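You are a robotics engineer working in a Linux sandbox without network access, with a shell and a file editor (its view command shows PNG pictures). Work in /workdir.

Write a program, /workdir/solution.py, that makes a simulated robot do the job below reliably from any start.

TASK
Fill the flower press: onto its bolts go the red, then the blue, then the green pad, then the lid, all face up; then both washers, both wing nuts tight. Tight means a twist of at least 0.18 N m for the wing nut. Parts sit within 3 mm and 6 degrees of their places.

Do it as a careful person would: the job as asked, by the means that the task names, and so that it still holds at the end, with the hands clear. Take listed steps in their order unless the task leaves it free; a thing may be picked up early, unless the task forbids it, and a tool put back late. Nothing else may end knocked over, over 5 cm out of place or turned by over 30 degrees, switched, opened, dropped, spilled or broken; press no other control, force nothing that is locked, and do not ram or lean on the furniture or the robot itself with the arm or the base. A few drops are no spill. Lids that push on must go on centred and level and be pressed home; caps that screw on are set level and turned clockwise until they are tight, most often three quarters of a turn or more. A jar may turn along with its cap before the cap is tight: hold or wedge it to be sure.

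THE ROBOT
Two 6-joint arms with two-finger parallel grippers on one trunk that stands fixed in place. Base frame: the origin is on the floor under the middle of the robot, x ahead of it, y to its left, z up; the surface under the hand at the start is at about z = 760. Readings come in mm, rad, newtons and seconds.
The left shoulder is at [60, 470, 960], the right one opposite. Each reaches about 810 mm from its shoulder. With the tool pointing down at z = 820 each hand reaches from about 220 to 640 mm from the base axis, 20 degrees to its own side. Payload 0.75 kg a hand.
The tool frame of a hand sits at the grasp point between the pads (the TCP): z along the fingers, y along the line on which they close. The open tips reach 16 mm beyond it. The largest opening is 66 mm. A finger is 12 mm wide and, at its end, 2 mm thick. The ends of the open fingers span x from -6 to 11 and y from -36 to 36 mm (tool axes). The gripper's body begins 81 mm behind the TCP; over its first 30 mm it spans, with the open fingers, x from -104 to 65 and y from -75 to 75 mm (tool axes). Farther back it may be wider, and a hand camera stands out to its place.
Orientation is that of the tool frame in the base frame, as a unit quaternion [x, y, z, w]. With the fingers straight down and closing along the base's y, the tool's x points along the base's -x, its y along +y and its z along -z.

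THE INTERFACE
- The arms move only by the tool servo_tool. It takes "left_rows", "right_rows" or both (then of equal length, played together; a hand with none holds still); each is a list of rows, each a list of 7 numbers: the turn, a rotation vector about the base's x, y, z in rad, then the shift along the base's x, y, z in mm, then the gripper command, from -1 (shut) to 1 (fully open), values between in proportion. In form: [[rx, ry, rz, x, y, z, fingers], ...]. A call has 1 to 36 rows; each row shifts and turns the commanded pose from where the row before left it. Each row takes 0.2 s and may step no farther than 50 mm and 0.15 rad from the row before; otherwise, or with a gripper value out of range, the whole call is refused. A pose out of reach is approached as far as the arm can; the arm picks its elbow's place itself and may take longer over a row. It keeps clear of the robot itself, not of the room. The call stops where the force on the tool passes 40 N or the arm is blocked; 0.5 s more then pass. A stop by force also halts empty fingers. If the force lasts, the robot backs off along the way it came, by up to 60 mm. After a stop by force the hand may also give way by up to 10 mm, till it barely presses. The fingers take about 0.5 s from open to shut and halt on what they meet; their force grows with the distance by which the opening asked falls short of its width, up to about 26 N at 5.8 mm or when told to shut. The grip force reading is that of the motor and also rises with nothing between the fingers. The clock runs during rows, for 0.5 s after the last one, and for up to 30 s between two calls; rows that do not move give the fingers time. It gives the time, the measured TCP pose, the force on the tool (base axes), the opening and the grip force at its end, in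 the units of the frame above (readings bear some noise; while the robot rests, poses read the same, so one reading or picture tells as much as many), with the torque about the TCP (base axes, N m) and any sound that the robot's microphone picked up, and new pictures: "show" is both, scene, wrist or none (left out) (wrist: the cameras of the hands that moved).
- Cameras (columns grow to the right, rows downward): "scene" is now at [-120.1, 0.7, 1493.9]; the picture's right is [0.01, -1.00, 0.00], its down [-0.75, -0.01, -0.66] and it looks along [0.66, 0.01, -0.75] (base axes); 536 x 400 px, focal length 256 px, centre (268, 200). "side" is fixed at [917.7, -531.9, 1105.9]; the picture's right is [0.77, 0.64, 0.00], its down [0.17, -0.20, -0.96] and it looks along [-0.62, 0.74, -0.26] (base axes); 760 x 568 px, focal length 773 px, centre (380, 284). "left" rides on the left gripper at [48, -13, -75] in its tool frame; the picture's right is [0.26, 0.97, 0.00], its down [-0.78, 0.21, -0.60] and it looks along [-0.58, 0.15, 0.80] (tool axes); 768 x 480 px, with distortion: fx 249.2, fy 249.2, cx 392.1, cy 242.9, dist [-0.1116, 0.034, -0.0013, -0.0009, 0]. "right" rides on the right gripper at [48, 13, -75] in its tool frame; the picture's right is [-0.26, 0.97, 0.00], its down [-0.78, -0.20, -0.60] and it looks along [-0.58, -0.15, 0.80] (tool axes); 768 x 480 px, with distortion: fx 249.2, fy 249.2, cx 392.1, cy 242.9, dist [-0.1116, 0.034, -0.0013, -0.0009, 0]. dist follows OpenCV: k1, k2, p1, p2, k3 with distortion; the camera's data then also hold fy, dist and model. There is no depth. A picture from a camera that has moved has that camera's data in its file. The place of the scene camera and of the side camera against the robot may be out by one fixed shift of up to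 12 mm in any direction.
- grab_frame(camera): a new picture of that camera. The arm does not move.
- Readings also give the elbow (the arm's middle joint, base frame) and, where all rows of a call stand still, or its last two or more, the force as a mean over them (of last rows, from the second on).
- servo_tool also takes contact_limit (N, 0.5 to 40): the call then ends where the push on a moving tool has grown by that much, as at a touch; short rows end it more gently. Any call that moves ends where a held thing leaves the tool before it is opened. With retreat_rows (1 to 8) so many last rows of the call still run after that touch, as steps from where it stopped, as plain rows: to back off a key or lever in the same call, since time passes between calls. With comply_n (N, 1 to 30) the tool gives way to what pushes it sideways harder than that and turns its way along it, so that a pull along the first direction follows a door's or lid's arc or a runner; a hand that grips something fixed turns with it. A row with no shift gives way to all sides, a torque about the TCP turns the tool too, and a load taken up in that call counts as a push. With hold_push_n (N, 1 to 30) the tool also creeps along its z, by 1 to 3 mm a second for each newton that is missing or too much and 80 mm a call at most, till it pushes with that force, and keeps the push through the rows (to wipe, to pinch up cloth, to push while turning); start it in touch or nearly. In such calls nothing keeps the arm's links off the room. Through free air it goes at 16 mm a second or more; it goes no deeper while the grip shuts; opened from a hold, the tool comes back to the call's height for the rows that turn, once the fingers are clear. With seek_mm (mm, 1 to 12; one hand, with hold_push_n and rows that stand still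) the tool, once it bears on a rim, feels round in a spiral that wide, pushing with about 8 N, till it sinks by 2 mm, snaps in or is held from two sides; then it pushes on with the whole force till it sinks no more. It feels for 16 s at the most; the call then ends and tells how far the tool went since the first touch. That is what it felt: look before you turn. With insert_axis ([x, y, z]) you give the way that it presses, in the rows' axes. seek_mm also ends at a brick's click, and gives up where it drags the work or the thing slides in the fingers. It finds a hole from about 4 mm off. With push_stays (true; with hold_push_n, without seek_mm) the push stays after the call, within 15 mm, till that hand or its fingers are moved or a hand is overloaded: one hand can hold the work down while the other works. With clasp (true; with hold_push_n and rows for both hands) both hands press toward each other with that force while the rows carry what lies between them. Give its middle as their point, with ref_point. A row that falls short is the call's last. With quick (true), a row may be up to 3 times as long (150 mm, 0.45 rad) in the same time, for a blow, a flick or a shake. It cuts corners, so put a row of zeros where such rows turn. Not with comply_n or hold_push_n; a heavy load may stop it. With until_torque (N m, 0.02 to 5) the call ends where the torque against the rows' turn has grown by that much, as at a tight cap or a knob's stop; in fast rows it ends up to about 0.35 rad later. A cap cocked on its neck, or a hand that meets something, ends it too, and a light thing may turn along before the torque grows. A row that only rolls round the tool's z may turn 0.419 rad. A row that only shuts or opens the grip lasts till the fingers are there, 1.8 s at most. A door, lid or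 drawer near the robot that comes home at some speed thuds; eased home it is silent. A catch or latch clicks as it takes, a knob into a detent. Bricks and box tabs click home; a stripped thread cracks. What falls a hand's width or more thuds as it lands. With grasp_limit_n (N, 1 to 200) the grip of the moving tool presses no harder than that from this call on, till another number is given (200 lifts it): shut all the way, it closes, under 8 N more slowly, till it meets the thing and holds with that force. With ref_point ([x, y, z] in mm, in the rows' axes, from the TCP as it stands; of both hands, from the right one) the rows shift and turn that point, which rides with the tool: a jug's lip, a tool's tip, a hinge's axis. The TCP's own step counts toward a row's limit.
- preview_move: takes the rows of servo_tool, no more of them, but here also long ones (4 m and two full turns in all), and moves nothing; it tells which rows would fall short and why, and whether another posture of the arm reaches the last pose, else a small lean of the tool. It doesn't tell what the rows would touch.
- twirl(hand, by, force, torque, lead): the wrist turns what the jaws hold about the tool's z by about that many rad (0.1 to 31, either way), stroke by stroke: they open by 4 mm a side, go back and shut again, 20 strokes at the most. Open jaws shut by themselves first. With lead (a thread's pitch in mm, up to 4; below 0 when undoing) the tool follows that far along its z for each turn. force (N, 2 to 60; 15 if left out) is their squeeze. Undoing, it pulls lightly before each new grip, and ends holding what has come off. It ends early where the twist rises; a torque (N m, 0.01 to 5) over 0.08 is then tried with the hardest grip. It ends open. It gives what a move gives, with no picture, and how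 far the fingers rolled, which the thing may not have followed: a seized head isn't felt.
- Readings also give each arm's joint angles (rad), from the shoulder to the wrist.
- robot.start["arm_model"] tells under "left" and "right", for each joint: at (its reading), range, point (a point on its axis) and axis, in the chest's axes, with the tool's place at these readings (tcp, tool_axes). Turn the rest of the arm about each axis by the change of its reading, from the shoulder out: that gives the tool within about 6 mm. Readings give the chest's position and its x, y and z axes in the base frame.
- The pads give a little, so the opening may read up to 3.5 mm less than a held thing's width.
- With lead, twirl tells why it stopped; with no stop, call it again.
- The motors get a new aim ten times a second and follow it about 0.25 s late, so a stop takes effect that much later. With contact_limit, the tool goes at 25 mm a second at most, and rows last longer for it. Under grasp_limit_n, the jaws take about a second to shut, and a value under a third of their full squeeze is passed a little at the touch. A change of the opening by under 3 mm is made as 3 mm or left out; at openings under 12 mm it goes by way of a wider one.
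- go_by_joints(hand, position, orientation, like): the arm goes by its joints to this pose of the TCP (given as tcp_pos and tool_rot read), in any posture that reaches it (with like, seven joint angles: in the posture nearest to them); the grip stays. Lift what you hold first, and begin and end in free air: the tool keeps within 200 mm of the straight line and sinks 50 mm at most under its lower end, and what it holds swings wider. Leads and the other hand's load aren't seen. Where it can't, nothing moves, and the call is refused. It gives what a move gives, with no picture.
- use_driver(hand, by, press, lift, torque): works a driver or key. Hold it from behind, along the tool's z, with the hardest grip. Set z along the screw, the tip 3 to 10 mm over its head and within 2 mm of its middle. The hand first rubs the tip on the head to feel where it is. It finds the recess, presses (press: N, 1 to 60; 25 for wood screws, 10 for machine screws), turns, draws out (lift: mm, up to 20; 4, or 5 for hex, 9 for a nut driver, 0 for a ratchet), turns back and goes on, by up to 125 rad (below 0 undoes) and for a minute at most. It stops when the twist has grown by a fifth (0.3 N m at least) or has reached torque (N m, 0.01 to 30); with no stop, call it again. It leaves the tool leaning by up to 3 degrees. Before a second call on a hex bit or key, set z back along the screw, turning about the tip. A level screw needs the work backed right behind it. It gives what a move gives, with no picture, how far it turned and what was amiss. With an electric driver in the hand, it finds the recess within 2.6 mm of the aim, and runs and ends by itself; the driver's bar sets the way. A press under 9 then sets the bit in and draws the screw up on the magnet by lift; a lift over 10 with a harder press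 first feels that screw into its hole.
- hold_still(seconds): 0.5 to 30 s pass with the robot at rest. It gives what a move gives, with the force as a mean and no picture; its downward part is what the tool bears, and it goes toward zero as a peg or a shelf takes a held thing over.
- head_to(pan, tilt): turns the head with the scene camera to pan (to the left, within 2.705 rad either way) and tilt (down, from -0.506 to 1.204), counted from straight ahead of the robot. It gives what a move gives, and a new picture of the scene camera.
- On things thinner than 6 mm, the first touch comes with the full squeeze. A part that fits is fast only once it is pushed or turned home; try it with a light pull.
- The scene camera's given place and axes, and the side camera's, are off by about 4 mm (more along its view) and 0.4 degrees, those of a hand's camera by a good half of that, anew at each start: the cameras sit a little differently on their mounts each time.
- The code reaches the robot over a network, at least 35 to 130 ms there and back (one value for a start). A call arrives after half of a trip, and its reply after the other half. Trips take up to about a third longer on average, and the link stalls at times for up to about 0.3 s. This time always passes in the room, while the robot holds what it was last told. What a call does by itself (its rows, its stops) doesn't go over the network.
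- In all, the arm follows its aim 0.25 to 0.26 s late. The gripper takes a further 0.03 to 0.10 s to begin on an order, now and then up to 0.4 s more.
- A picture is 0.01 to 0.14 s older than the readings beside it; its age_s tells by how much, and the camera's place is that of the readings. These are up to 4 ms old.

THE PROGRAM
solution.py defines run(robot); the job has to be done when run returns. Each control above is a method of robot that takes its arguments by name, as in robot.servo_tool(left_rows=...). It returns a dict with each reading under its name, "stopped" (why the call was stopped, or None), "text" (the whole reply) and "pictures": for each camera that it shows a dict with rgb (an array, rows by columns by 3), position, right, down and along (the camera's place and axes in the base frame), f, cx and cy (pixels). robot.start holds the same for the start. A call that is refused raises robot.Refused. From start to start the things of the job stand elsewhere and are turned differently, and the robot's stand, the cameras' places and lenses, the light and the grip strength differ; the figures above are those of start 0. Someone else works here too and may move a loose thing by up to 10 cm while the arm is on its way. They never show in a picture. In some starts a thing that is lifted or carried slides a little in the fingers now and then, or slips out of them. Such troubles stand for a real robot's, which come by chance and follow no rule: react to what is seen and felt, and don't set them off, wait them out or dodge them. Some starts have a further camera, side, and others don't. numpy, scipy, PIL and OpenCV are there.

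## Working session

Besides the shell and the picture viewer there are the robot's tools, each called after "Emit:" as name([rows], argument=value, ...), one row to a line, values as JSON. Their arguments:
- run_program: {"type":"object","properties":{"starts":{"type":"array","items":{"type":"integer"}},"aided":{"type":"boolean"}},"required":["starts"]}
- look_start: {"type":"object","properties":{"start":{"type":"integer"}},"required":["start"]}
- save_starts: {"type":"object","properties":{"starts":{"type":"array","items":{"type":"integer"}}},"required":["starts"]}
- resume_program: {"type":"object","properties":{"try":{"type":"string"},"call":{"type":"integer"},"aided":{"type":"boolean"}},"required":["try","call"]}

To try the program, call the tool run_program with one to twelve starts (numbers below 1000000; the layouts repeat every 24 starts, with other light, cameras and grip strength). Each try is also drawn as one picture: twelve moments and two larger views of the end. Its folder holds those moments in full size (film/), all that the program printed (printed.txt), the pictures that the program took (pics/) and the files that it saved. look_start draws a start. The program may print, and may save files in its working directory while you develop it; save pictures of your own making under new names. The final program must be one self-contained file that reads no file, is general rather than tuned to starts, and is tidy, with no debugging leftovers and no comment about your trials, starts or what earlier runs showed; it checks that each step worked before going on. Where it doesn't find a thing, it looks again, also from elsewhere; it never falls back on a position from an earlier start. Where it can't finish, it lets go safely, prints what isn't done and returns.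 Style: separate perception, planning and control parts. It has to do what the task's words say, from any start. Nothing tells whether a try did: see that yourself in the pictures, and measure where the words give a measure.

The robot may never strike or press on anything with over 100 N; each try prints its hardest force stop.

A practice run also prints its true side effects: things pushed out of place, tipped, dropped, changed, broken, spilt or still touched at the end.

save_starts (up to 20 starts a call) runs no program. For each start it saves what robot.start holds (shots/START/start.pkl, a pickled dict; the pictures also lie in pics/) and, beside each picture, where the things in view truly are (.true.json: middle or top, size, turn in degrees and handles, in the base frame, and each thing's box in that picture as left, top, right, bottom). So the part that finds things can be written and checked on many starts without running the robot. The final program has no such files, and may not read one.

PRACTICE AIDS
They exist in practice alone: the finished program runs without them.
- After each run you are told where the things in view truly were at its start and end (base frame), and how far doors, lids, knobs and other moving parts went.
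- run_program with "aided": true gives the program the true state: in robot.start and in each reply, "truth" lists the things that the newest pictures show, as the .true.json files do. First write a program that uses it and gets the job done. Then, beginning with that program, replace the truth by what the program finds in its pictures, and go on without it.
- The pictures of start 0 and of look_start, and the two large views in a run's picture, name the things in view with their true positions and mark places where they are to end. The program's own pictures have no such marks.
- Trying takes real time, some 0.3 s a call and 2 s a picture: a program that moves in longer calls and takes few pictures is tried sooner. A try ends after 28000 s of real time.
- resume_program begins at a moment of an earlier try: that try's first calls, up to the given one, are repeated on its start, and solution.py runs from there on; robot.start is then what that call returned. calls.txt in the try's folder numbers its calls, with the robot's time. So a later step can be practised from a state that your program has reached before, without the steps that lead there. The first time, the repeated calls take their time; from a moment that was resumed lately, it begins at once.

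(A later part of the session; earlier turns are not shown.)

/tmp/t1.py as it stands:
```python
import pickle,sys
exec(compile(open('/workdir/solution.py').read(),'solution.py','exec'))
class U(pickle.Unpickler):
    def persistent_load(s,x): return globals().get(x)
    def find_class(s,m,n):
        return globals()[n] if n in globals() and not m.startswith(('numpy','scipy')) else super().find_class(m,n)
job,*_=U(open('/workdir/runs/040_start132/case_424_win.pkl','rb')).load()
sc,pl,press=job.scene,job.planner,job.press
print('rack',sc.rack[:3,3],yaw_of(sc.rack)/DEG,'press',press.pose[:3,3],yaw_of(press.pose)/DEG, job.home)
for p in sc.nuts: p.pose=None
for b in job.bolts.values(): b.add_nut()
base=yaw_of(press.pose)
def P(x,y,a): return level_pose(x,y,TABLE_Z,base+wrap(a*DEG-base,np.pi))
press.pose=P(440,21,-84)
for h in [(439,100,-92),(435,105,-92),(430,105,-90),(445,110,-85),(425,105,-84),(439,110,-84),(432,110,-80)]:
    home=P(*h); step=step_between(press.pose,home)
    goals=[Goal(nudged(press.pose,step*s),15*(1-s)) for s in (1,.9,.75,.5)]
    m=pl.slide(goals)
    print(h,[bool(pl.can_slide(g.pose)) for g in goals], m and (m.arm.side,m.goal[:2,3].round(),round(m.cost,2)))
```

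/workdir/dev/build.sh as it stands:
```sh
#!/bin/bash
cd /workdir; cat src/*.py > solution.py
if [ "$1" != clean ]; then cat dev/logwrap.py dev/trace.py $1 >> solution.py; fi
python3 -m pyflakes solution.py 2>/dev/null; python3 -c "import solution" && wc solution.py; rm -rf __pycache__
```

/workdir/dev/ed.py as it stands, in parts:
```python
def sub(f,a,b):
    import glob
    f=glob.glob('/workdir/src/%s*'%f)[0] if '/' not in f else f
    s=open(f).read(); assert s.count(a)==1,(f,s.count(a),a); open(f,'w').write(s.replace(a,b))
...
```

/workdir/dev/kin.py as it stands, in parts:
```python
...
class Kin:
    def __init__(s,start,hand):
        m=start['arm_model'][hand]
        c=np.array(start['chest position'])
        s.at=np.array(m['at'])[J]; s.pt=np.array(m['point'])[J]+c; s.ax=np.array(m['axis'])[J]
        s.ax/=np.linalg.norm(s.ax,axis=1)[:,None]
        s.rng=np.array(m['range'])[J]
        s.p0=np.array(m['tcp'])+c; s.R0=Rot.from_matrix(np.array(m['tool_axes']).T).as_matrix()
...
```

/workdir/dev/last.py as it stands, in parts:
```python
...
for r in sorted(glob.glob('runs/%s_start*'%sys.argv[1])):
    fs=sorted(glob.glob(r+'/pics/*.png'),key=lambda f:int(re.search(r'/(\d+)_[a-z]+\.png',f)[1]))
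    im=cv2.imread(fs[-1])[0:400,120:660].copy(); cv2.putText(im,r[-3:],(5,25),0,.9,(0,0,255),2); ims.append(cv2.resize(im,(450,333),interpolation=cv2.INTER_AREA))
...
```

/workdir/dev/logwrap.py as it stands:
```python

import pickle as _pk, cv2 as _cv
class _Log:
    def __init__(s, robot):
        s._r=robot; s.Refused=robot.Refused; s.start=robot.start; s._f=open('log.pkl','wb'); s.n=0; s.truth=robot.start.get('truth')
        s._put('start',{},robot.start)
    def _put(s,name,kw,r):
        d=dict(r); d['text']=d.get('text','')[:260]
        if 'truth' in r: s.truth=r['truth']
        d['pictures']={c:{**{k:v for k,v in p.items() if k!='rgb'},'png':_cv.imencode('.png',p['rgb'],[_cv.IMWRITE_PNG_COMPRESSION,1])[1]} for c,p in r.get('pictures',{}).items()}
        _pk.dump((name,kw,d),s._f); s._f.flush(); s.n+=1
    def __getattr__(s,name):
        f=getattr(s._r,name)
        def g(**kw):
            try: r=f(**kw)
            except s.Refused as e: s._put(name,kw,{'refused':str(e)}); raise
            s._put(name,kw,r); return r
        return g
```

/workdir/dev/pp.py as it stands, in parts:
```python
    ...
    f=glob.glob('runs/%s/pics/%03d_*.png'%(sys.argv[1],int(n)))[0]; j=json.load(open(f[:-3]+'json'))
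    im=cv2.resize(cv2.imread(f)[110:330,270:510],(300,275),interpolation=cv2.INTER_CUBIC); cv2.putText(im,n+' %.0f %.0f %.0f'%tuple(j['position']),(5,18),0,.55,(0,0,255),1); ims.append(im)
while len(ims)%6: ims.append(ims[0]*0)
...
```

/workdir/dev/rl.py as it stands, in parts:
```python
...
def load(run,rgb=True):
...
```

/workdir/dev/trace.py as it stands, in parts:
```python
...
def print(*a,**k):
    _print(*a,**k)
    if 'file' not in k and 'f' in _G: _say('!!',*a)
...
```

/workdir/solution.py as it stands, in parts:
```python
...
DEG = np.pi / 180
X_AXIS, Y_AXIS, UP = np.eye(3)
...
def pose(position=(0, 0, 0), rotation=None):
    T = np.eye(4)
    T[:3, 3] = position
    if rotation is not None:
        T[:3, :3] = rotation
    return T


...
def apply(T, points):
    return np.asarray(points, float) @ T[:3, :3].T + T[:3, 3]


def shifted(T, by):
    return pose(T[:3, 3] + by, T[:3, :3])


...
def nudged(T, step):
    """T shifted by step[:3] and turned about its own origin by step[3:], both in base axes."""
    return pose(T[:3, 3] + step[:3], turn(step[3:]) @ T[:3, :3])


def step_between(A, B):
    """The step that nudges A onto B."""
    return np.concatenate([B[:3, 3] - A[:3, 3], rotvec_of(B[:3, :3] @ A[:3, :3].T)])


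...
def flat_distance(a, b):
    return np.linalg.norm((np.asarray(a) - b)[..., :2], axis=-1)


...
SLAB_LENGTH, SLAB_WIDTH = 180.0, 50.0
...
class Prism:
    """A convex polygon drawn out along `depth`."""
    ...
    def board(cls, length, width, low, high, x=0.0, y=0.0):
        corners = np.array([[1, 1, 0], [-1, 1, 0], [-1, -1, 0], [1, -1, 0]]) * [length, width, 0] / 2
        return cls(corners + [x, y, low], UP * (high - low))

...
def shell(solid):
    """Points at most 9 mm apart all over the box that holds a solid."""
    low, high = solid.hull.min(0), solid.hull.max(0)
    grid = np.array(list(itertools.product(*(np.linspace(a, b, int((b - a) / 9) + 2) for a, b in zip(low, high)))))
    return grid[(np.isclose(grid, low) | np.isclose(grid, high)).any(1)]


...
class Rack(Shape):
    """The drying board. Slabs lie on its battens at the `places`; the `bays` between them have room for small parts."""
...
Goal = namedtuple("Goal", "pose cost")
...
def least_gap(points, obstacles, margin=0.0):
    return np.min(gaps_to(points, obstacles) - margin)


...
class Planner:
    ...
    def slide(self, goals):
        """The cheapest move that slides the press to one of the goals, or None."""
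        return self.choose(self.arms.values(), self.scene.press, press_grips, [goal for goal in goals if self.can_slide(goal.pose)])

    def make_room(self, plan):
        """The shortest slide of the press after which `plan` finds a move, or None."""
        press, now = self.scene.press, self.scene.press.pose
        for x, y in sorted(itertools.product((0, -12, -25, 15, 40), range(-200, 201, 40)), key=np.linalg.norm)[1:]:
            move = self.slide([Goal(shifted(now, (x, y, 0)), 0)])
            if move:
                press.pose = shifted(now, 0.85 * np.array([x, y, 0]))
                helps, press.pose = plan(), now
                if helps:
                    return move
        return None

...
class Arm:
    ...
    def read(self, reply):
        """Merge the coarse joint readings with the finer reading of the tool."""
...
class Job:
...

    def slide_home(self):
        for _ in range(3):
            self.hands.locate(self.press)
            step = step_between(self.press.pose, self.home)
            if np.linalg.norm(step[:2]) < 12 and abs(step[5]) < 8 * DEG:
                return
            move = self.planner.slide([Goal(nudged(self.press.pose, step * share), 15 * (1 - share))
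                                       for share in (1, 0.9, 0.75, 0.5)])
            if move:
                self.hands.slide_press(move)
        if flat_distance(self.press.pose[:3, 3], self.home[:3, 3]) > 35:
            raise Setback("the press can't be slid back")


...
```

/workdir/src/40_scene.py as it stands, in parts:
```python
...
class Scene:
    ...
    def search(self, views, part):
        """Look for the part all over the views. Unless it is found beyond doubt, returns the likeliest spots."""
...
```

View /workdir/viz/a.png

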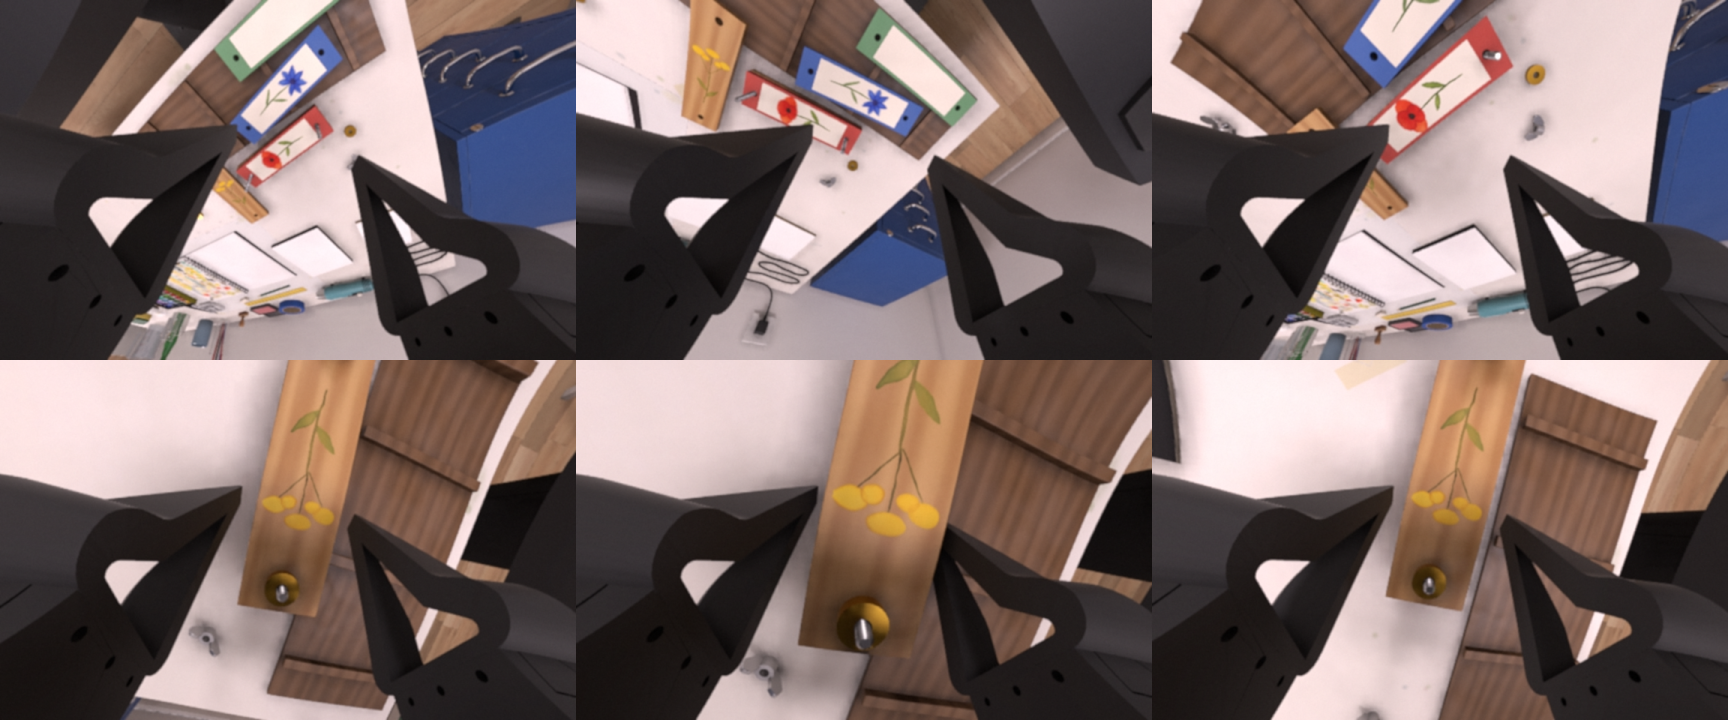

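```bash
cd /workdir; export OMP_NUM_THREADS=1 OPENBLAS_NUM_THREADS=1; cp -r src dev/src_047; cat dev/ed.py | head -20; python3 - <<'E'
import sys; sys.path.insert(0,'dev')
from ed import *
sub('46','''    def make_room(self, plan):
''','''    def way_home(self, home):
        """The slide that leaves the press nearest to its home, yet clear of the rack; or None."""
        now = self.scene.press.pose
        return self.slide([Goal(shifted(nudged(now, step_between(now, home) * share), X_AXIS * back), 15 * (1 - share) + back / 12)
                           for share in (1, 0.9, 0.75, 0.5) for back in (0, 8, 16, 24)])

    def make_room(self, plan):
''')
sub('70','''    def slide_home(self):
        for _ in range(3):
            self.hands.locate(self.press)
            step = step_between(self.press.pose, self.home)
            if np.linalg.norm(step[:2]) < 12 and abs(step[5]) < 8 * DEG:
                return
            move = self.planner.slide([Goal(nudged(self.press.pose, step * share), 15 * (1 - share))
                                       for share in (1, 0.9, 0.75, 0.5)])
            if move:
                self.hands.slide_press(move)
''','''    def _press_is_at(self, T):
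        step = step_between(self.press.pose, T)
        return np.linalg.norm(step[:2]) < 12 and abs(step[5]) < 8 * DEG

    def slide_home(self):
        for _ in range(3):
            self.hands.locate(self.press)
            move = not self._press_is_at(self.home) and self.planner.way_home(self.home)
            if not move or self._press_is_at(move.goal):
                break
            self.hands.slide_press(move)
''')
E
dev/build.sh clean; diff dev/solution_041.py solution.py
cat > /tmp/t2.py <<'E'
exec(open('/tmp/t1.py').read().split("press.pose=P(440")[0])
import time
class H:
    def locate(s,p): pass
    def slide_press(s,m): press.pose=m.goal; s.n+=1
job.hands=H()
rng=np.random.default_rng(0)
edge=shell(Prism.board(SLAB_LENGTH, SLAB_WIDTH, 3, 7)); worst=0; bad=0; N=0
homes=[(425,105,-84),(432,110,-80),(439,100,-92)]+[(rng.uniform(418,480),rng.uniform(40,170),rng.uniform(-112,-68)) for _ in range(90)]
for h in homes:
    home=P(*h); gap=least_gap(apply(home,edge),[(Rack(),sc.rack)])
    if gap<0.5: continue
    job.home=home; press.pose=P(440,21,-86); job.hands.n=0; N+=1
    try: job.slide_home(); ok=True
    except Setback: ok=False
    d=flat_distance(press.pose[:3,3],home[:3,3]); worst=max(worst,d); bad+=not ok
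    if gap<13 or not ok or d>12: print(np.round(h),'gap %.0f'%gap,ok,job.hands.n,'left %.0f mm'%d,'%.0f deg'%(step_between(press.pose,home)[5]/DEG))
print(N,'homes; failed',bad,'worst',worst)
E
python3 /tmp/t2.py
```

```text
def sub(f,a,b):
    import glob
    f=glob.glob('/workdir/src/%s*'%f)[0] if '/' not in f else f
    s=open(f).read(); assert s.count(a)==1,(f,s.count(a),a); open(f,'w').write(s.replace(a,b))
def redef(f,name,new):
    "replace a whole def or class"
    import glob,ast
    f=glob.glob('/workdir/src/%s*'%f)[0]; s=open(f).read(); L=s.split('\n')
    cls,_,fn=name.rpartition('.'); t=ast.parse(s)
    if cls: t=[n for n in t.body if getattr(n,'name',0)==cls][0]
    ns=[n for n in ast.walk(t) if isinstance(n,(ast.FunctionDef,ast.ClassDef)) and n.name==fn]; assert len(ns)==1,(name,len(ns)); n=ns[0]
    a=min([n.lineno]+[d.lineno for d in n.decorator_list])-1
    if new.strip(): L[a:n.end_lineno]=new.strip('\n').split('\n')
    else: L[a:n.end_lineno+1]=[]
    open(f,'w').write('\n'.join(L))
  2833  16768 141638 solution.py
1808a1809,1814
>     def way_home(self, home):
>         """The slide that leaves the press nearest to its home, yet clear of the rack; or None."""
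>         now = self.scene.press.pose
>         return self.slide([Goal(shifted(nudged(now, step_between(now, home) * share), X_AXIS * back), 15 * (1 - share) + back / 12)
>                            for share in (1, 0.9, 0.75, 0.5) for back in (0, 8, 16, 24)])
> 
2791a2798,2801
>     def _press_is_at(self, T):
>         step = step_between(self.press.pose, T)
>         return np.linalg.norm(step[:2]) < 12 and abs(step[5]) < 8 * DEG
> 
2795,2801c2805,2808
<             step = step_between(self.press.pose, self.home)
<             if np.linalg.norm(step[:2]) < 12 and abs(step[5]) < 8 * DEG:
<                 return
<             move = self.planner.slide([Goal(nudged(self.press.pose, step * share), 15 * (1 - share))
<                                        for share in (1, 0.9, 0.75, 0.5)])
<             if move:
<                 self.hands.slide_press(move)
---
>             move = not self._press_is_at(self.home) and self.planner.way_home(self.home)
>             if not move or self._press_is_at(move.goal):
>                 break
>             self.hands.slide_press(move)
rack [326.60806455 105.27968049 760.        ] 91.3595459986017 press [444.22924696 103.08154587 759.55778863] 89.43458850080977 None
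[ 457.   75. -110.] gap 6 True 1 left 8 mm 0 deg
[429. 152. -88.] gap 10 True 1 left 8 mm 0 deg
[456.  90. -68.] gap 6 True 1 left 8 mm 0 deg
[448. 156. -71.] gap 3 True 1 left 8 mm 0 deg
[440. 114. -98.] gap 7 True 1 left 8 mm 0 deg
[439.  60. -92.] gap 13 True 1 left 0 mm 0 deg
[430. 162. -96.] gap 1 True 1 left 16 mm 0 deg
[449. 109. -77.] gap 12 True 1 left 0 mm -0 deg
[444. 135. -81.] gap 13 True 1 left 0 mm -0 deg
[451.  98. -71.] gap 6 True 1 left 8 mm -0 deg
[ 455.  150. -106.] gap 11 True 1 left 8 mm -0 deg
[454. 118. -70.] gap 7 True 1 left 8 mm -0 deg
[447. 106. -77.] gap 10 True 1 left 8 mm -0 deg
[ 459.  159. -109.] gap 10 True 1 left 8 mm 0 deg
64 homes; failed 0 worst 16.0
```

```bash
cd /workdir; export OMP_NUM_THREADS=1 OPENBLAS_NUM_THREADS=1; sed -i 's/if gap<0.5: continue/if gap<-8 or gap>0.5: continue/' /tmp/t2.py; python3 /tmp/t2.py; cp solution.py dev/solution_048.py; md5sum solution.py
```

```text
rack [326.60806455 105.27968049 760.        ] 91.3595459986017 press [444.22924696 103.08154587 759.55778863] 89.43458850080977 None
[425 105 -84] gap -2 True 1 left 16 mm -0 deg
[432 110 -80] gap -1 True 1 left 16 mm 0 deg
[419. 146. -72.] gap -3 False 3 left 36 mm 2 deg
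[ 437.   95. -111.] gap -3 True 1 left 25 mm -2 deg
[426. 127. -84.] gap -1 True 1 left 16 mm 0 deg
[423. 148. -77.] gap -3 True 1 left 24 mm -0 deg
[ 433.  154. -109.] gap -3 True 2 left 27 mm -0 deg
[ 443.   66. -108.] gap -3 True 1 left 24 mm 0 deg
[425. 122. -71.] gap -3 True 2 left 32 mm 1 deg
[444. 121. -68.] gap -3 True 1 left 16 mm 0 deg
[427. 166. -73.] gap -3 True 2 left 24 mm -0 deg
[421. 135. -85.] gap -3 True 1 left 16 mm 0 deg
[ 420.  133. -111.] gap -3 False 3 left 47 mm -3 deg
[ 422.  149. -109.] gap -3 False 3 left 45 mm -3 deg
[439.  96. -69.] gap -3 True 1 left 24 mm 0 deg
[ 443.  158. -110.] gap -3 True 1 left 24 mm -0 deg
[ 419.   87. -109.] gap -3 False 2 left 45 mm -6 deg
[422.  90. -93.] gap -3 True 1 left 24 mm 0 deg
[437.  75. -74.] gap -3 True 1 left 24 mm -0 deg
[450.  52. -69.] gap 0 True 1 left 16 mm 0 deg
[ 430.  127. -103.] gap -3 True 1 left 24 mm 0 deg
[422. 105. -79.] gap -3 True 1 left 24 mm 0 deg
[ 429.   90. -109.] gap -3 True 2 left 31 mm -1 deg
[423.  49. -74.] gap -3 True 1 left 29 mm 3 deg
[ 424.  115. -103.] gap -3 True 2 left 32 mm -1 deg
[429. 165. -77.] gap -3 True 1 left 24 mm -0 deg
[ 444.  154. -108.] gap -3 True 1 left 16 mm -0 deg
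[ 438.  144. -102.] gap -1 True 1 left 16 mm -0 deg
[ 425.   93. -112.] gap -3 False 2 left 40 mm -6 deg
29 homes; failed 5 worst 46.69780273340694
9f7391c7282db5211b0530169add73a0  solution.py
```

Emit:
run_program(starts=[174,175,176,177,178,179,180,181,182,183,184,185])

```text
start 174: the program ran to its end; ended at 1524 s after 796 calls; force stops 0; side effects: none; picture: runs/048_start174/film.png
truly, at the start (base frame, mm): flower press base middle [469.0, 64.0, 794.0], turned -109.0 degrees; poppy pad middle [283.0, -51.0, 777.0], turned -89.0 degrees; cornflower pad middle [358.0, 164.0, 777.0], turned -89.0 degrees; blotter pad middle [280.0, 163.0, 777.0], turned -89.0 degrees; flower press lid middle [361.0, -50.0, 779.0], turned -89.0 degrees; thick washer middle [431.0, 190.0, 763.0], turned 176.0 degrees; thick washer middle [429.0, -99.0, 763.0], turned -88.0 degrees; wing nut middle [475.0, 232.0, 766.0], turned -108.0 degrees; wing nut middle [424.0, -236.0, 766.0], turned 32.0 degrees; drying board middle [320.0, 56.0, 766.0], turned -89.0 degrees
truly, at the end (base frame, mm): flower press base middle [467.0, 75.0, 794.0], turned -107.0 degrees; poppy pad middle [467.0, 74.0, 778.0], turned -106.0 degrees; cornflower pad middle [467.0, 74.0, 787.0], turned 73.0 degrees; blotter pad middle [467.0, 75.0, 796.0], turned 74.0 degrees; flower press lid middle [466.0, 74.0, 807.0], turned -107.0 degrees; thick washer middle [488.0, 145.0, 816.0], turned 170.0 degrees; thick washer middle [445.0, 4.0, 816.0], turned -45.0 degrees; wing nut middle [488.0, 146.0, 829.0], turned -49.0 degrees; wing nut middle [446.0, 4.0, 829.0], turned 30.0 degrees; round brush middle [564.0, -525.0, 775.0], turned 90.0 degrees
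truly, parts that move: sketchbook cover turns from 0 (shut) to 180 (open) degrees: 180 at the start, 180 to 180 on the way, 180 at the end; painted page turns from 0 (shut) to 180 (open) degrees: -0 at the start, -0 to -0 on the way, -0 at the end
The press is filled and both wing nuts are tight.

start 175: the program ran to its end; ended at 1948 s after 1023 calls; force stops 0; side effects: none; picture: runs/048_start175/film.png
truly, at the start (base frame, mm): flower press base middle [518.0, 42.0, 794.0], turned -75.0 degrees; poppy pad middle [338.0, -45.0, 777.0], turned -90.0 degrees; cornflower pad middle [416.0, 169.0, 777.0], turned -90.0 degrees; blotter pad middle [338.0, 169.0, 777.0], turned -90.0 degrees; flower press lid middle [416.0, -45.0, 779.0], turned -90.0 degrees; thick washer middle [488.0, 189.0, 763.0], turned 77.0 degrees; thick washer middle [516.0, -155.0, 763.0], turned -161.0 degrees; wing nut middle [624.0, 199.0, 766.0], turned 67.0 degrees; wing nut middle [408.0, -205.0, 766.0], turned 172.0 degrees; drying board middle [377.0, 62.0, 766.0], turned -90.0 degrees
truly, at the end (base frame, mm): flower press base middle [513.0, 46.0, 794.0], turned -76.0 degrees; poppy pad middle [513.0, 45.0, 778.0], turned -76.0 degrees; cornflower pad middle [513.0, 45.0, 787.0], turned 104.0 degrees; blotter pad middle [514.0, 45.0, 796.0], turned 104.0 degrees; flower press lid middle [514.0, 45.0, 807.0], turned -76.0 degrees; thick washer middle [495.0, 117.0, 816.0], turned 68.0 degrees; thick washer middle [532.0, -25.0, 816.0], turned -103.0 degrees; wing nut middle [495.0, 118.0, 829.0], turned -36.0 degrees; wing nut middle [531.0, -26.0, 829.0], turned -135.0 degrees; round brush middle [614.0, -525.0, 775.0], turned 90.0 degrees
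truly, parts that move: sketchbook cover turns from 0 (shut) to 180 (open) degrees: 180 at the start, 180 to 180 on the way, 180 at the end; painted page turns from 0 (shut) to 180 (open) degrees: -0 at the start, -0 to -0 on the way, -0 at the end
Setback in 'put the lid on': the lid has tipped in the fingers
Setback in 'put the left washer on': the washer is no longer where it was
Setback in 'slide the press back to its place': the press is no longer where it was
The press is filled and both wing nuts are tight.

start 176: the program ran to its end; ended at 1701 s after 904 calls; force stops 0; side effects: none; picture: runs/048_start176/film.png
truly, at the start (base frame, mm): flower press base middle [497.0, 56.0, 794.0], turned -92.0 degrees; poppy pad middle [335.0, -53.0, 777.0], turned -91.0 degrees; cornflower pad middle [417.0, 160.0, 777.0], turned -91.0 degrees; blotter pad middle [339.0, 161.0, 777.0], turned -91.0 degrees; flower press lid middle [418.0, -188.0, 773.0], turned 94.0 degrees; thick washer middle [493.0, 198.0, 763.0], turned 33.0 degrees; thick washer middle [489.0, -68.0, 763.0], turned -79.0 degrees; wing nut middle [598.0, 65.0, 766.0], turned -53.0 degrees; wing nut middle [521.0, -161.0, 769.0], turned -14.0 degrees; drying board middle [376.0, 54.0, 766.0], turned -91.0 degrees; sketchbook cover middle [749.0, -290.0, 762.0], turned to 180.0 degrees (shut 0.0, open 180.0); round brush middle [614.0, -525.0, 775.0], turned 90.0 degrees
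truly, at the end (base frame, mm): flower press base middle [492.0, 55.0, 794.0], turned -93.0 degrees; poppy pad middle [492.0, 54.0, 778.0], turned -93.0 degrees; cornflower pad middle [493.0, 55.0, 787.0], turned -93.0 degrees; blotter pad middle [493.0, 55.0, 796.0], turned 87.0 degrees; flower press lid middle [493.0, 56.0, 807.0], turned -93.0 degrees; thick washer middle [496.0, 129.0, 816.0], turned 34.0 degrees; thick washer middle [489.0, -18.0, 816.0], turned -114.0 degrees; wing nut middle [496.0, 129.0, 829.0], turned -25.0 degrees; wing nut middle [489.0, -19.0, 829.0], turned 143.0 degrees; round brush middle [614.0, -525.0, 775.0], turned 90.0 degrees
truly, parts that move: sketchbook cover turns from 0 (shut) to 180 (open) degrees: 180 at the start, 180 to 180 on the way, 180 at the end; painted page turns from 0 (shut) to 180 (open) degrees: -0 at the start, -0 to -0 on the way, -0 at the end
Setback in 'stand the wing nuts up': the wing nut is no longer where it was
The press is filled and both wing nuts are tight.

start 177: the program ran to its end; ended at 1786 s after 908 calls; force stops 0; side effects: none; picture: runs/048_start177/film.png
truly, at the start (base frame, mm): flower press base middle [456.0, 81.0, 794.0], turned 88.0 degrees; poppy pad middle [281.0, 1.0, 777.0], turned -91.0 degrees; cornflower pad middle [363.0, 214.0, 777.0], turned -91.0 degrees; blotter pad middle [285.0, 215.0, 777.0], turned -91.0 degrees; flower press lid middle [359.0, 0.0, 779.0], turned -91.0 degrees; thick washer middle [459.0, 248.0, 763.0], turned 152.0 degrees; thick washer middle [425.0, -47.0, 763.0], turned -117.0 degrees; wing nut middle [519.0, 107.0, 766.0], turned 105.0 degrees; wing nut middle [444.0, -117.0, 766.0], turned 26.0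 degrees; drying board middle [322.0, 107.0, 766.0], turned -91.0 degrees; sketch block middle [775.0, 190.0, 764.0], turned -95.0 degrees
truly, at the end (base frame, mm): flower press base middle [455.0, 84.0, 794.0], turned 87.0 degrees; poppy pad middle [455.0, 85.0, 778.0], turned -93.0 degrees; cornflower pad middle [454.0, 85.0, 787.0], turned 87.0 degrees; blotter pad middle [454.0, 85.0, 796.0], turned 87.0 degrees; flower press lid middle [454.0, 84.0, 807.0], turned -93.0 degrees; thick washer middle [458.0, 158.0, 816.0], turned 155.0 degrees; thick washer middle [451.0, 10.0, 816.0], turned -145.0 degrees; wing nut middle [459.0, 158.0, 829.0], turned -40.0 degrees; wing nut middle [451.0, 10.0, 829.0], turned -104.0 degrees; round brush middle [564.0, -475.0, 775.0], turned 90.0 degrees; drying board middle [322.0, 107.0, 766.0], turned -91.0 degrees
truly, parts that move: sketchbook cover turns from 0 (shut) to 180 (open) degrees: 180 at the start, 180 to 180 on the way, 180 at the end; painted page turns from 0 (shut) to 180 (open) degrees: -0 at the start, -0 to -0 on the way, -0 at the end; craft dryer switch slides from 0 (shut) to 12 (open) mm: 0 at the start, 0 to 0 on the way, 0 at the end
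The press is filled and both wing nuts are tight.

start 178: the program ran to its end; ended at 1764 s after 923 calls; force stops 0; side effects: none; picture: runs/048_start178/film.png
truly, at the start (base frame, mm): flower press base middle [511.0, 24.0, 794.0], turned -90.0 degrees; poppy pad middle [341.0, -34.0, 777.0], turned -88.0 degrees; cornflower pad middle [410.0, 183.0, 777.0], turned -88.0 degrees; blotter pad middle [332.0, 180.0, 777.0], turned -88.0 degrees; flower press lid middle [419.0, -31.0, 779.0], turned -88.0 degrees; thick washer middle [524.0, 159.0, 763.0], turned -84.0 degrees; thick washer middle [338.0, -169.0, 763.0], turned -156.0 degrees; wing nut middle [589.0, 252.0, 766.0], turned 108.0 degrees; wing nut middle [484.0, -170.0, 766.0], turned 26.0 degrees; drying board middle [376.0, 75.0, 766.0], turned -88.0 degrees
truly, at the end (base frame, mm): flower press base middle [512.0, 28.0, 794.0], turned -89.0 degrees; poppy pad middle [512.0, 28.0, 778.0], turned -89.0 degrees; cornflower pad middle [512.0, 29.0, 787.0], turned 91.0 degrees; blotter pad middle [512.0, 28.0, 796.0], turned 91.0 degrees; flower press lid middle [511.0, 28.0, 807.0], turned -90.0 degrees; thick washer middle [510.0, 103.0, 816.0], turned -111.0 degrees; thick washer middle [512.0, -45.0, 816.0], turned 54.0 degrees; wing nut middle [511.0, 102.0, 829.0], turned -52.0 degrees; wing nut middle [513.0, -46.0, 829.0], turned -135.0 degrees; round brush middle [614.0, -525.0, 775.0], turned 90.0 degrees; drying board middle [376.0, 75.0, 766.0], turned -88.0 degrees
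truly, parts that move: sketchbook cover turns from 0 (shut) to 180 (open) degrees: 180 at the start, 180 to 180 on the way, 180 at the end; painted page turns from 0 (shut) to 180 (open) degrees: -0 at the start, -0 to -0 on the way, -0 at the end; top art cabinet drawer slides from 0 (shut) to 415 (open) mm: 0 at the start, 0 to 0 on the way, 0 at the end
Setback in 'put the red pad on': stopped in row 8 (left hand): the held thing left the tool; the commanded pose is now the measured one
Setback in 'put the lid on': stopped in row 9 (left hand): the held thing left the tool; the commanded pose is now the measured one
Setback in 'put the right washer on': the washer is no longer where it was
The press is filled and both wing nuts are tight.

start 179: the program ran to its end; ended at 5170 s after 1955 calls; force stops 0; side effects: none; picture: runs/048_start179/film.png
truly, at the start (base frame, mm): flower press base middle [491.0, 126.0, 794.0], turned -88.0 degrees; poppy pad middle [338.0, 5.0, 777.0], turned -90.0 degrees; cornflower pad middle [416.0, 219.0, 777.0], turned -90.0 degrees; blotter pad middle [338.0, 219.0, 777.0], turned -90.0 degrees; flower press lid middle [416.0, 5.0, 779.0], turned -90.0 degrees; thick washer middle [502.0, 257.0, 763.0], turned -91.0 degrees; thick washer middle [430.0, -197.0, 763.0], turned -153.0 degrees; wing nut middle [593.0, 193.0, 766.0], turned 82.0 degrees; wing nut middle [497.0, -67.0, 766.0], turned -140.0 degrees; drying board middle [377.0, 112.0, 766.0], turned -90.0 degrees
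truly, at the end (base frame, mm): flower press base middle [488.0, 128.0, 794.0], turned -88.0 degrees; poppy pad middle [488.0, 129.0, 778.0], turned -88.0 degrees; cornflower pad middle [488.0, 129.0, 787.0], turned 92.0 degrees; blotter pad middle [488.0, 127.0, 796.0], turned 92.0 degrees; flower press lid middle [489.0, 128.0, 807.0], turned -88.0 degrees; thick washer middle [485.0, 201.0, 816.0], turned -50.0 degrees; thick washer middle [491.0, 54.0, 816.0], turned -44.0 degrees; wing nut middle [565.0, 273.0, 769.0], turned -30.0 degrees; wing nut middle [195.0, -40.0, 52.0], turned -157.0 degrees; drying board middle [377.0, 112.0, 766.0], turned -90.0 degrees; round brush middle [614.0, -475.0, 775.0], turned 90.0 degrees
truly, parts that move: sketchbook cover turns from 0 (shut) to 180 (open) degrees: 180 at the start, 180 to 180 on the way, 180 at the end; painted page turns from 0 (shut) to 180 (open) degrees: -0 at the start, -0 to -0 on the way, -0 at the end
Setback in 'put the left washer on': stopped in row 9 (left hand): the held thing left the tool; the commanded pose is now the measured one
Setback in 'stand the wing nuts up': the wing nut is not in sight
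Setback in 'stand the wing nuts up': the wing nut is not in sight
Setback in 'stand the wing nuts up': the wing nut is not in sight
Setback in 'stand the wing nuts up': the wing nut is not in sight
Setback in 'stand the wing nuts up': the wing nut is not in sight
Setback in 'stand the wing nuts up': the wing nut is not in sight
Setback in 'stand the wing nuts up': the wing nut is not in sight
Setback in 'stand the wing nuts up': the wing nut is not in sight
Setback in 'stand the wing nuts up': the wing nut is not in sight
Setback in 'stand the wing nuts up': the wing nut is not in sight
Not done: stand the wing nuts up; tighten the right wing nut; tighten the left wing nut; slide the press back to its place

start 180: the program ran to its end; ended at 1202 s after 554 calls; force stops 0; side effects: none; picture: runs/048_start180/film.png
truly, at the start (base frame, mm): flower press base middle [439.0, 100.0, 794.0], turned -92.0 degrees; poppy pad middle [284.0, -4.0, 777.0], turned -89.0 degrees; cornflower pad middle [358.0, 212.0, 777.0], turned -89.0 degrees; blotter pad middle [280.0, 210.0, 777.0], turned -89.0 degrees; flower press lid middle [452.0, -35.0, 774.0], turned 177.0 degrees; thick washer middle [466.0, 219.0, 763.0], turned -97.0 degrees; thick washer middle [461.0, -167.0, 763.0], turned 112.0 degrees; wing nut middle [525.0, 200.0, 766.0], turned -44.0 degrees; wing nut middle [308.0, -144.0, 766.0], turned -13.0 degrees; drying board middle [321.0, 104.0, 766.0], turned -89.0 degrees
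truly, at the end (base frame, mm): flower press base middle [363.0, 227.0, 800.0], turned 110.0 degrees; poppy pad middle [359.0, 226.0, 785.0], turned -70.0 degrees; cornflower pad middle [364.0, 238.0, 792.0], turned 76.0 degrees; blotter pad middle [245.0, 192.0, 777.0], turned -79.0 degrees; flower press lid middle [462.0, -28.0, 773.0], turned 175.0 degrees; thick washer middle [466.0, 219.0, 763.0], turned -97.0 degrees; thick washer middle [461.0, -167.0, 763.0], turned 112.0 degrees; wing nut middle [525.0, 200.0, 766.0], turned -44.0 degrees; wing nut middle [308.0, -144.0, 766.0], turned -13.0 degrees; round brush middle [564.0, -475.0, 775.0], turned 90.0 degrees; drying board middle [300.0, 93.0, 766.0], turned -78.0 degrees
truly, parts that move: sketchbook cover turns from 0 (shut) to 180 (open) degrees: 180 at the start, 180 to 180 on the way, 180 at the end; painted page turns from 0 (shut) to 180 (open) degrees: -0 at the start, -0 to -0 on the way, -0 at the end
Setback in 'put the red pad on': the red pad has tipped in the fingers
Setback in 'put the blue pad on': the blue pad sticks on the bolts
Setback in 'put the blue pad on': the blue pad has tipped in the fingers
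Setback in 'put the blue pad on': the blue pad is no longer where it was
Setback in 'put the blue pad on': the blue pad can't be made out in the fingers
Setback in 'put the blue pad on': the left hand is held up
Setback in 'put the blue pad on': the blue pad can't be made out in the fingers
Setback in 'put the blue pad on': the left hand is held up
Setback in 'put the blue pad on': the blue pad can't be made out in the fingers
Setback in 'put the blue pad on': the left hand is held up
Setback in 'put the blue pad on': the left hand is held up
Not done: put the blue pad on; put the green pad on; put the lid on; find both washers; put the left washer on; put the right washer on; find both wing nuts; stand the wing nuts up; tighten the right wing nut; tighten the left wing nut; slide the press back to its place

start 181: the program ran to its end; ended at 1901 s after 975 calls; force stops 0; side effects: none; picture: runs/048_start181/film.png
truly, at the start (base frame, mm): flower press base middle [500.0, 62.0, 794.0], turned -95.0 degrees; poppy pad middle [332.0, -35.0, 777.0], turned -92.0 degrees; cornflower pad middle [418.0, 176.0, 777.0], turned -92.0 degrees; blotter pad middle [340.0, 179.0, 777.0], turned -92.0 degrees; flower press lid middle [410.0, -38.0, 779.0], turned -92.0 degrees; thick washer middle [482.0, -67.0, 763.0], turned 120.0 degrees; thick washer middle [492.0, -136.0, 763.0], turned -100.0 degrees; wing nut middle [635.0, 190.0, 766.0], turned -13.0 degrees; wing nut middle [486.0, -174.0, 766.0], turned 8.0 degrees; drying board middle [375.0, 71.0, 766.0], turned -92.0 degrees
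truly, at the end (base frame, mm): flower press base middle [499.0, 62.0, 794.0], turned -94.0 degrees; poppy pad middle [498.0, 61.0, 778.0], turned -94.0 degrees; cornflower pad middle [499.0, 61.0, 787.0], turned 86.0 degrees; blotter pad middle [500.0, 63.0, 796.0], turned 86.0 degrees; flower press lid middle [498.0, 63.0, 807.0], turned -94.0 degrees; thick washer middle [503.0, 136.0, 816.0], turned -150.0 degrees; thick washer middle [495.0, -12.0, 816.0], turned -148.0 degrees; wing nut middle [503.0, 136.0, 829.0], turned -34.0 degrees; wing nut middle [494.0, -12.0, 829.0], turned -132.0 degrees; round brush middle [614.0, -525.0, 775.0], turned 90.0 degrees; drying board middle [375.0, 71.0, 766.0], turned -92.0 degrees
truly, parts that move: sketchbook cover turns from 0 (shut) to 180 (open) degrees: 180 at the start, 180 to 180 on the way, 180 at the end; painted page turns from 0 (shut) to 180 (open) degrees: -0 at the start, -0 to -0 on the way, -0 at the end
The press is filled and both wing nuts are tight.

start 182: the program ran to its end; ended at 1813 s after 937 calls; force stops 0; side effects: none; picture: runs/048_start182/film.png
truly, at the start (base frame, mm): flower press base middle [471.0, 103.0, 794.0], turned -77.0 degrees; poppy pad middle [281.0, 6.0, 777.0], turned -90.0 degrees; cornflower pad middle [361.0, 220.0, 777.0], turned -90.0 degrees; blotter pad middle [283.0, 220.0, 777.0], turned -90.0 degrees; flower press lid middle [359.0, 6.0, 779.0], turned -90.0 degrees; thick washer middle [444.0, 250.0, 763.0], turned -156.0 degrees; thick washer middle [339.0, -178.0, 763.0], turned -81.0 degrees; wing nut middle [535.0, 285.0, 766.0], turned -154.0 degrees; wing nut middle [476.0, -52.0, 766.0], turned -168.0 degrees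; drying board middle [321.0, 113.0, 766.0], turned -90.0 degrees; sketchbook cover middle [699.0, -240.0, 762.0], turned to 180.0 degrees (shut 0.0, open 180.0)
truly, at the end (base frame, mm): flower press base middle [471.0, 103.0, 794.0], turned -80.0 degrees; poppy pad middle [471.0, 103.0, 778.0], turned -79.0 degrees; cornflower pad middle [471.0, 103.0, 787.0], turned 100.0 degrees; blotter pad middle [472.0, 102.0, 796.0], turned 101.0 degrees; flower press lid middle [471.0, 102.0, 807.0], turned -79.0 degrees; thick washer middle [458.0, 176.0, 816.0], turned -146.0 degrees; thick washer middle [484.0, 31.0, 816.0], turned -29.0 degrees; wing nut middle [457.0, 176.0, 829.0], turned -59.0 degrees; wing nut middle [484.0, 30.0, 829.0], turned 51.0 degrees; round brush middle [564.0, -475.0, 775.0], turned 90.0 degrees; drying board middle [321.0, 113.0, 766.0], turned -90.0 degrees
truly, parts that move: sketchbook cover turns from 0 (shut) to 180 (open) degrees: 180 at the start, 180 to 180 on the way, 180 at the end; painted page turns from 0 (shut) to 180 (open) degrees: -0 at the start, -0 to -0 on the way, -0 at the end
Setback in 'put the right washer on': the washer is no longer where it was
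Setback in 'slide the press back to its place': the press is no longer where it was
The press is filled and both wing nuts are tight.

start 183: the program ran to its end; ended at 1832 s after 905 calls; force stops 0; side effects: none; picture: runs/048_start183/film.png
truly, at the start (base frame, mm): flower press base middle [519.0, 52.0, 794.0], turned -96.0 degrees; poppy pad middle [338.0, -45.0, 777.0], turned -90.0 degrees; cornflower pad middle [416.0, 169.0, 777.0], turned -90.0 degrees; blotter pad middle [338.0, 169.0, 777.0], turned -90.0 degrees; flower press lid middle [487.0, -199.0, 766.0], turned -3.0 degrees; thick washer middle [510.0, 191.0, 763.0], turned 158.0 degrees; thick washer middle [385.0, -183.0, 763.0], turned -133.0 degrees; wing nut middle [662.0, 231.0, 766.0], turned -170.0 degrees; wing nut middle [504.0, -140.0, 766.0], turned 6.0 degrees; drying board middle [377.0, 62.0, 766.0], turned -90.0 degrees
truly, at the end (base frame, mm): flower press base middle [517.0, 53.0, 794.0], turned -97.0 degrees; poppy pad middle [517.0, 52.0, 778.0], turned -97.0 degrees; cornflower pad middle [517.0, 52.0, 787.0], turned 83.0 degrees; blotter pad middle [517.0, 52.0, 796.0], turned 83.0 degrees; flower press lid middle [517.0, 52.0, 807.0], turned 83.0 degrees; thick washer middle [526.0, 126.0, 816.0], turned 153.0 degrees; thick washer middle [509.0, -20.0, 816.0], turned 26.0 degrees; wing nut middle [526.0, 126.0, 829.0], turned -37.0 degrees; wing nut middle [508.0, -21.0, 829.0], turned -125.0 degrees; round brush middle [614.0, -525.0, 775.0], turned 90.0 degrees; drying board middle [377.0, 62.0, 766.0], turned -90.0 degrees
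truly, parts that move: sketchbook cover turns from 0 (shut) to 180 (open) degrees: 180 at the start, 180 to 180 on the way, 180 at the end; painted page turns from 0 (shut) to 180 (open) degrees: -0 at the start, -0 to -0 on the way, -0 at the end; craft dryer switch slides from 0 (shut) to 12 (open) mm: 0 at the start, 0 to 0 on the way, 0 at the end; top art cabinet drawer slides from 0 (shut) to 415 (open) mm: 0 at the start, 0 to 0 on the way, 0 at the end
The press is filled and both wing nuts are tight.

start 184: the program ran to its end; ended at 1651 s after 836 calls; force stops 0; side effects: none; picture: runs/048_start184/film.png
truly, at the start (base frame, mm): flower press base middle [465.0, 73.0, 794.0], turned -86.0 degrees; poppy pad middle [280.0, -14.0, 777.0], turned -91.0 degrees; cornflower pad middle [363.0, 198.0, 777.0], turned -91.0 degrees; blotter pad middle [285.0, 200.0, 777.0], turned -91.0 degrees; flower press lid middle [345.0, -84.0, 778.0], turned 91.0 degrees; thick washer middle [449.0, 213.0, 763.0], turned 32.0 degrees; thick washer middle [469.0, -173.0, 763.0], turned -88.0 degrees; wing nut middle [475.0, 279.0, 766.0], turned 97.0 degrees; wing nut middle [428.0, -80.0, 766.0], turned 110.0 degrees; drying board middle [321.0, 92.0, 766.0], turned -91.0 degrees
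truly, at the end (base frame, mm): flower press base middle [463.0, 77.0, 794.0], turned -83.0 degrees; poppy pad middle [463.0, 77.0, 778.0], turned -83.0 degrees; cornflower pad middle [463.0, 78.0, 787.0], turned -83.0 degrees; blotter pad middle [463.0, 78.0, 796.0], turned 97.0 degrees; flower press lid middle [464.0, 78.0, 807.0], turned 97.0 degrees; thick washer middle [454.0, 150.0, 816.0], turned 28.0 degrees; thick washer middle [472.0, 4.0, 816.0], turned -16.0 degrees; wing nut middle [454.0, 150.0, 829.0], turned -68.0 degrees; wing nut middle [471.0, 3.0, 829.0], turned -141.0 degrees; round brush middle [564.0, -475.0, 775.0], turned 90.0 degrees; drying board middle [322.0, 92.0, 766.0], turned -91.0 degrees
truly, parts that move: sketchbook cover turns from 0 (shut) to 180 (open) degrees: 180 at the start, 180 to 180 on the way, 180 at the end; painted page turns from 0 (shut) to 180 (open) degrees: -0 at the start, -0 to -0 on the way, -0 at the end
Setback in 'put the blue pad on': the press is no longer where it was
The press is filled and both wing nuts are tight.

start 185: the program ran to its end; ended at 1573 s after 810 calls; force stops 0; side effects: none; picture: runs/048_start185/film.png
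truly, at the start (base frame, mm): flower press base middle [490.0, 60.0, 794.0], turned -93.0 degrees; poppy pad middle [338.0, -45.0, 777.0], turned -90.0 degrees; cornflower pad middle [416.0, 169.0, 777.0], turned -90.0 degrees; blotter pad middle [338.0, 169.0, 777.0], turned -90.0 degrees; flower press lid middle [416.0, -45.0, 779.0], turned -90.0 degrees; thick washer middle [508.0, 208.0, 763.0], turned 74.0 degrees; thick washer middle [507.0, -132.0, 763.0], turned -173.0 degrees; wing nut middle [577.0, 234.0, 766.0], turned 21.0 degrees; wing nut middle [484.0, -203.0, 766.0], turned -23.0 degrees; drying board middle [377.0, 62.0, 766.0], turned -90.0 degrees
truly, at the end (base frame, mm): flower press base middle [496.0, 62.0, 794.0], turned -93.0 degrees; poppy pad middle [496.0, 61.0, 778.0], turned -93.0 degrees; cornflower pad middle [496.0, 61.0, 787.0], turned 87.0 degrees; blotter pad middle [496.0, 61.0, 796.0], turned 87.0 degrees; flower press lid middle [497.0, 61.0, 807.0], turned -94.0 degrees; thick washer middle [501.0, 136.0, 816.0], turned -126.0 degrees; thick washer middle [492.0, -12.0, 816.0], turned -131.0 degrees; wing nut middle [500.0, 136.0, 829.0], turned 128.0 degrees; wing nut middle [492.0, -12.0, 829.0], turned -131.0 degrees; round brush middle [614.0, -525.0, 775.0], turned 90.0 degrees
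truly, parts that move: sketchbook cover turns from 0 (shut) to 180 (open) degrees: 180 at the start, 180 to 180 on the way, 180 at the end; painted page turns from 0 (shut) to 180 (open) degrees: -0 at the start, -0 to -0 on the way, -0 at the end
Setback in 'put the left washer on': the washer is no longer where it was
The press is filled and both wing nuts are tight.
```

```bash
cd /workdir; cat > dev/film.py <<'E'
import sys,cv2,numpy as np
im=cv2.imread('runs/%s/film.png'%sys.argv[1]); y0,y1,x0,x1=map(int,sys.argv[2:6]) if len(sys.argv)>2 else (50,150,90,230)
t=[]
for r in range(3):
    for c in range(4):
        f=im[r*200:(r+1)*200,c*320:(c+1)*320]
        g=cv2.resize(f[y0:y1,x0:x1],None,fx=2.6,fy=2.6,interpolation=cv2.INTER_CUBIC); g[:18,:50]=f[:18,:50]; t.append(g)
cv2.imwrite('viz/b.png',np.vstack([np.hstack(t[i:i+4]) for i in (0,4,8)]))
E
cat > dev/mm.py <<'E'
"mm.py RUNDIR from to [step]: montage of whole wrist pictures"
import sys,glob,cv2,numpy as np,re,json
a,b=int(sys.argv[2]),int(sys.argv[3]); ims=[]
fs=sorted(glob.glob('runs/%s/pics/*.png'%sys.argv[1]),key=lambda f:int(re.search(r'/(\d+)_[a-z]+\.png',f)[1]))
fs=[f for f in fs if a<=int(re.search(r'/(\d+)_[a-z]+\.png',f)[1])<=b][::int(sys.argv[4]) if len(sys.argv)>4 else 1]
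for f in fs:
    j=json.load(open(f[:-3]+'json'))
    im=cv2.resize(cv2.imread(f)[20:380,150:630],(360,270),interpolation=cv2.INTER_AREA); cv2.putText(im,f.split('/')[-1][:-7]+' %.0f %.0f %.0f'%tuple(j['position']),(5,18),0,.55,(0,0,255),2); ims.append(im)
while len(ims)%5: ims.append(ims[0]*0)
cv2.imwrite('viz/a.png',np.vstack([np.hstack(ims[i:i+5]) for i in range(0,len(ims),5)]))
E
ls runs/048_start180/pics | grep png | sed 's/.png//;s/_left/L/;s/_right/R/' | tr '\n' ' '; echo; python3 dev/mm.py 048_start180 100 290
```

```text
000L 000R 000_scene 000_side 007L 011L 015L 018L 022L 026L 032R 036R 040R 043R 047R 051R 055R 059R 063R 067R 071R 077L 081L 084L 088L 091L 095L 098L 102L 108L 111L 119L 123L 135L 145L 153L 164L 169L 173L 179L 190L 194L 197L 203L 206L 215L 218L 226L 231L 236L 239L 250L 253L 259L 279L 282L 285L 291L 294L 306L 315L 318L 321L 327L 330L 333L 337L 340L 343L 347L 350L 353L 358L 362L 382L 385L 388L 393L 396L 409L 422L 426L 429L 434L 437L 449L 453L 456L 461L 464L 477L 488L 491L 494L 500L 503L 515L 518L 521L 526L 529L 543L 555L 559L 562L 567L 570L 582L 585L 588L 594L 597L 
```

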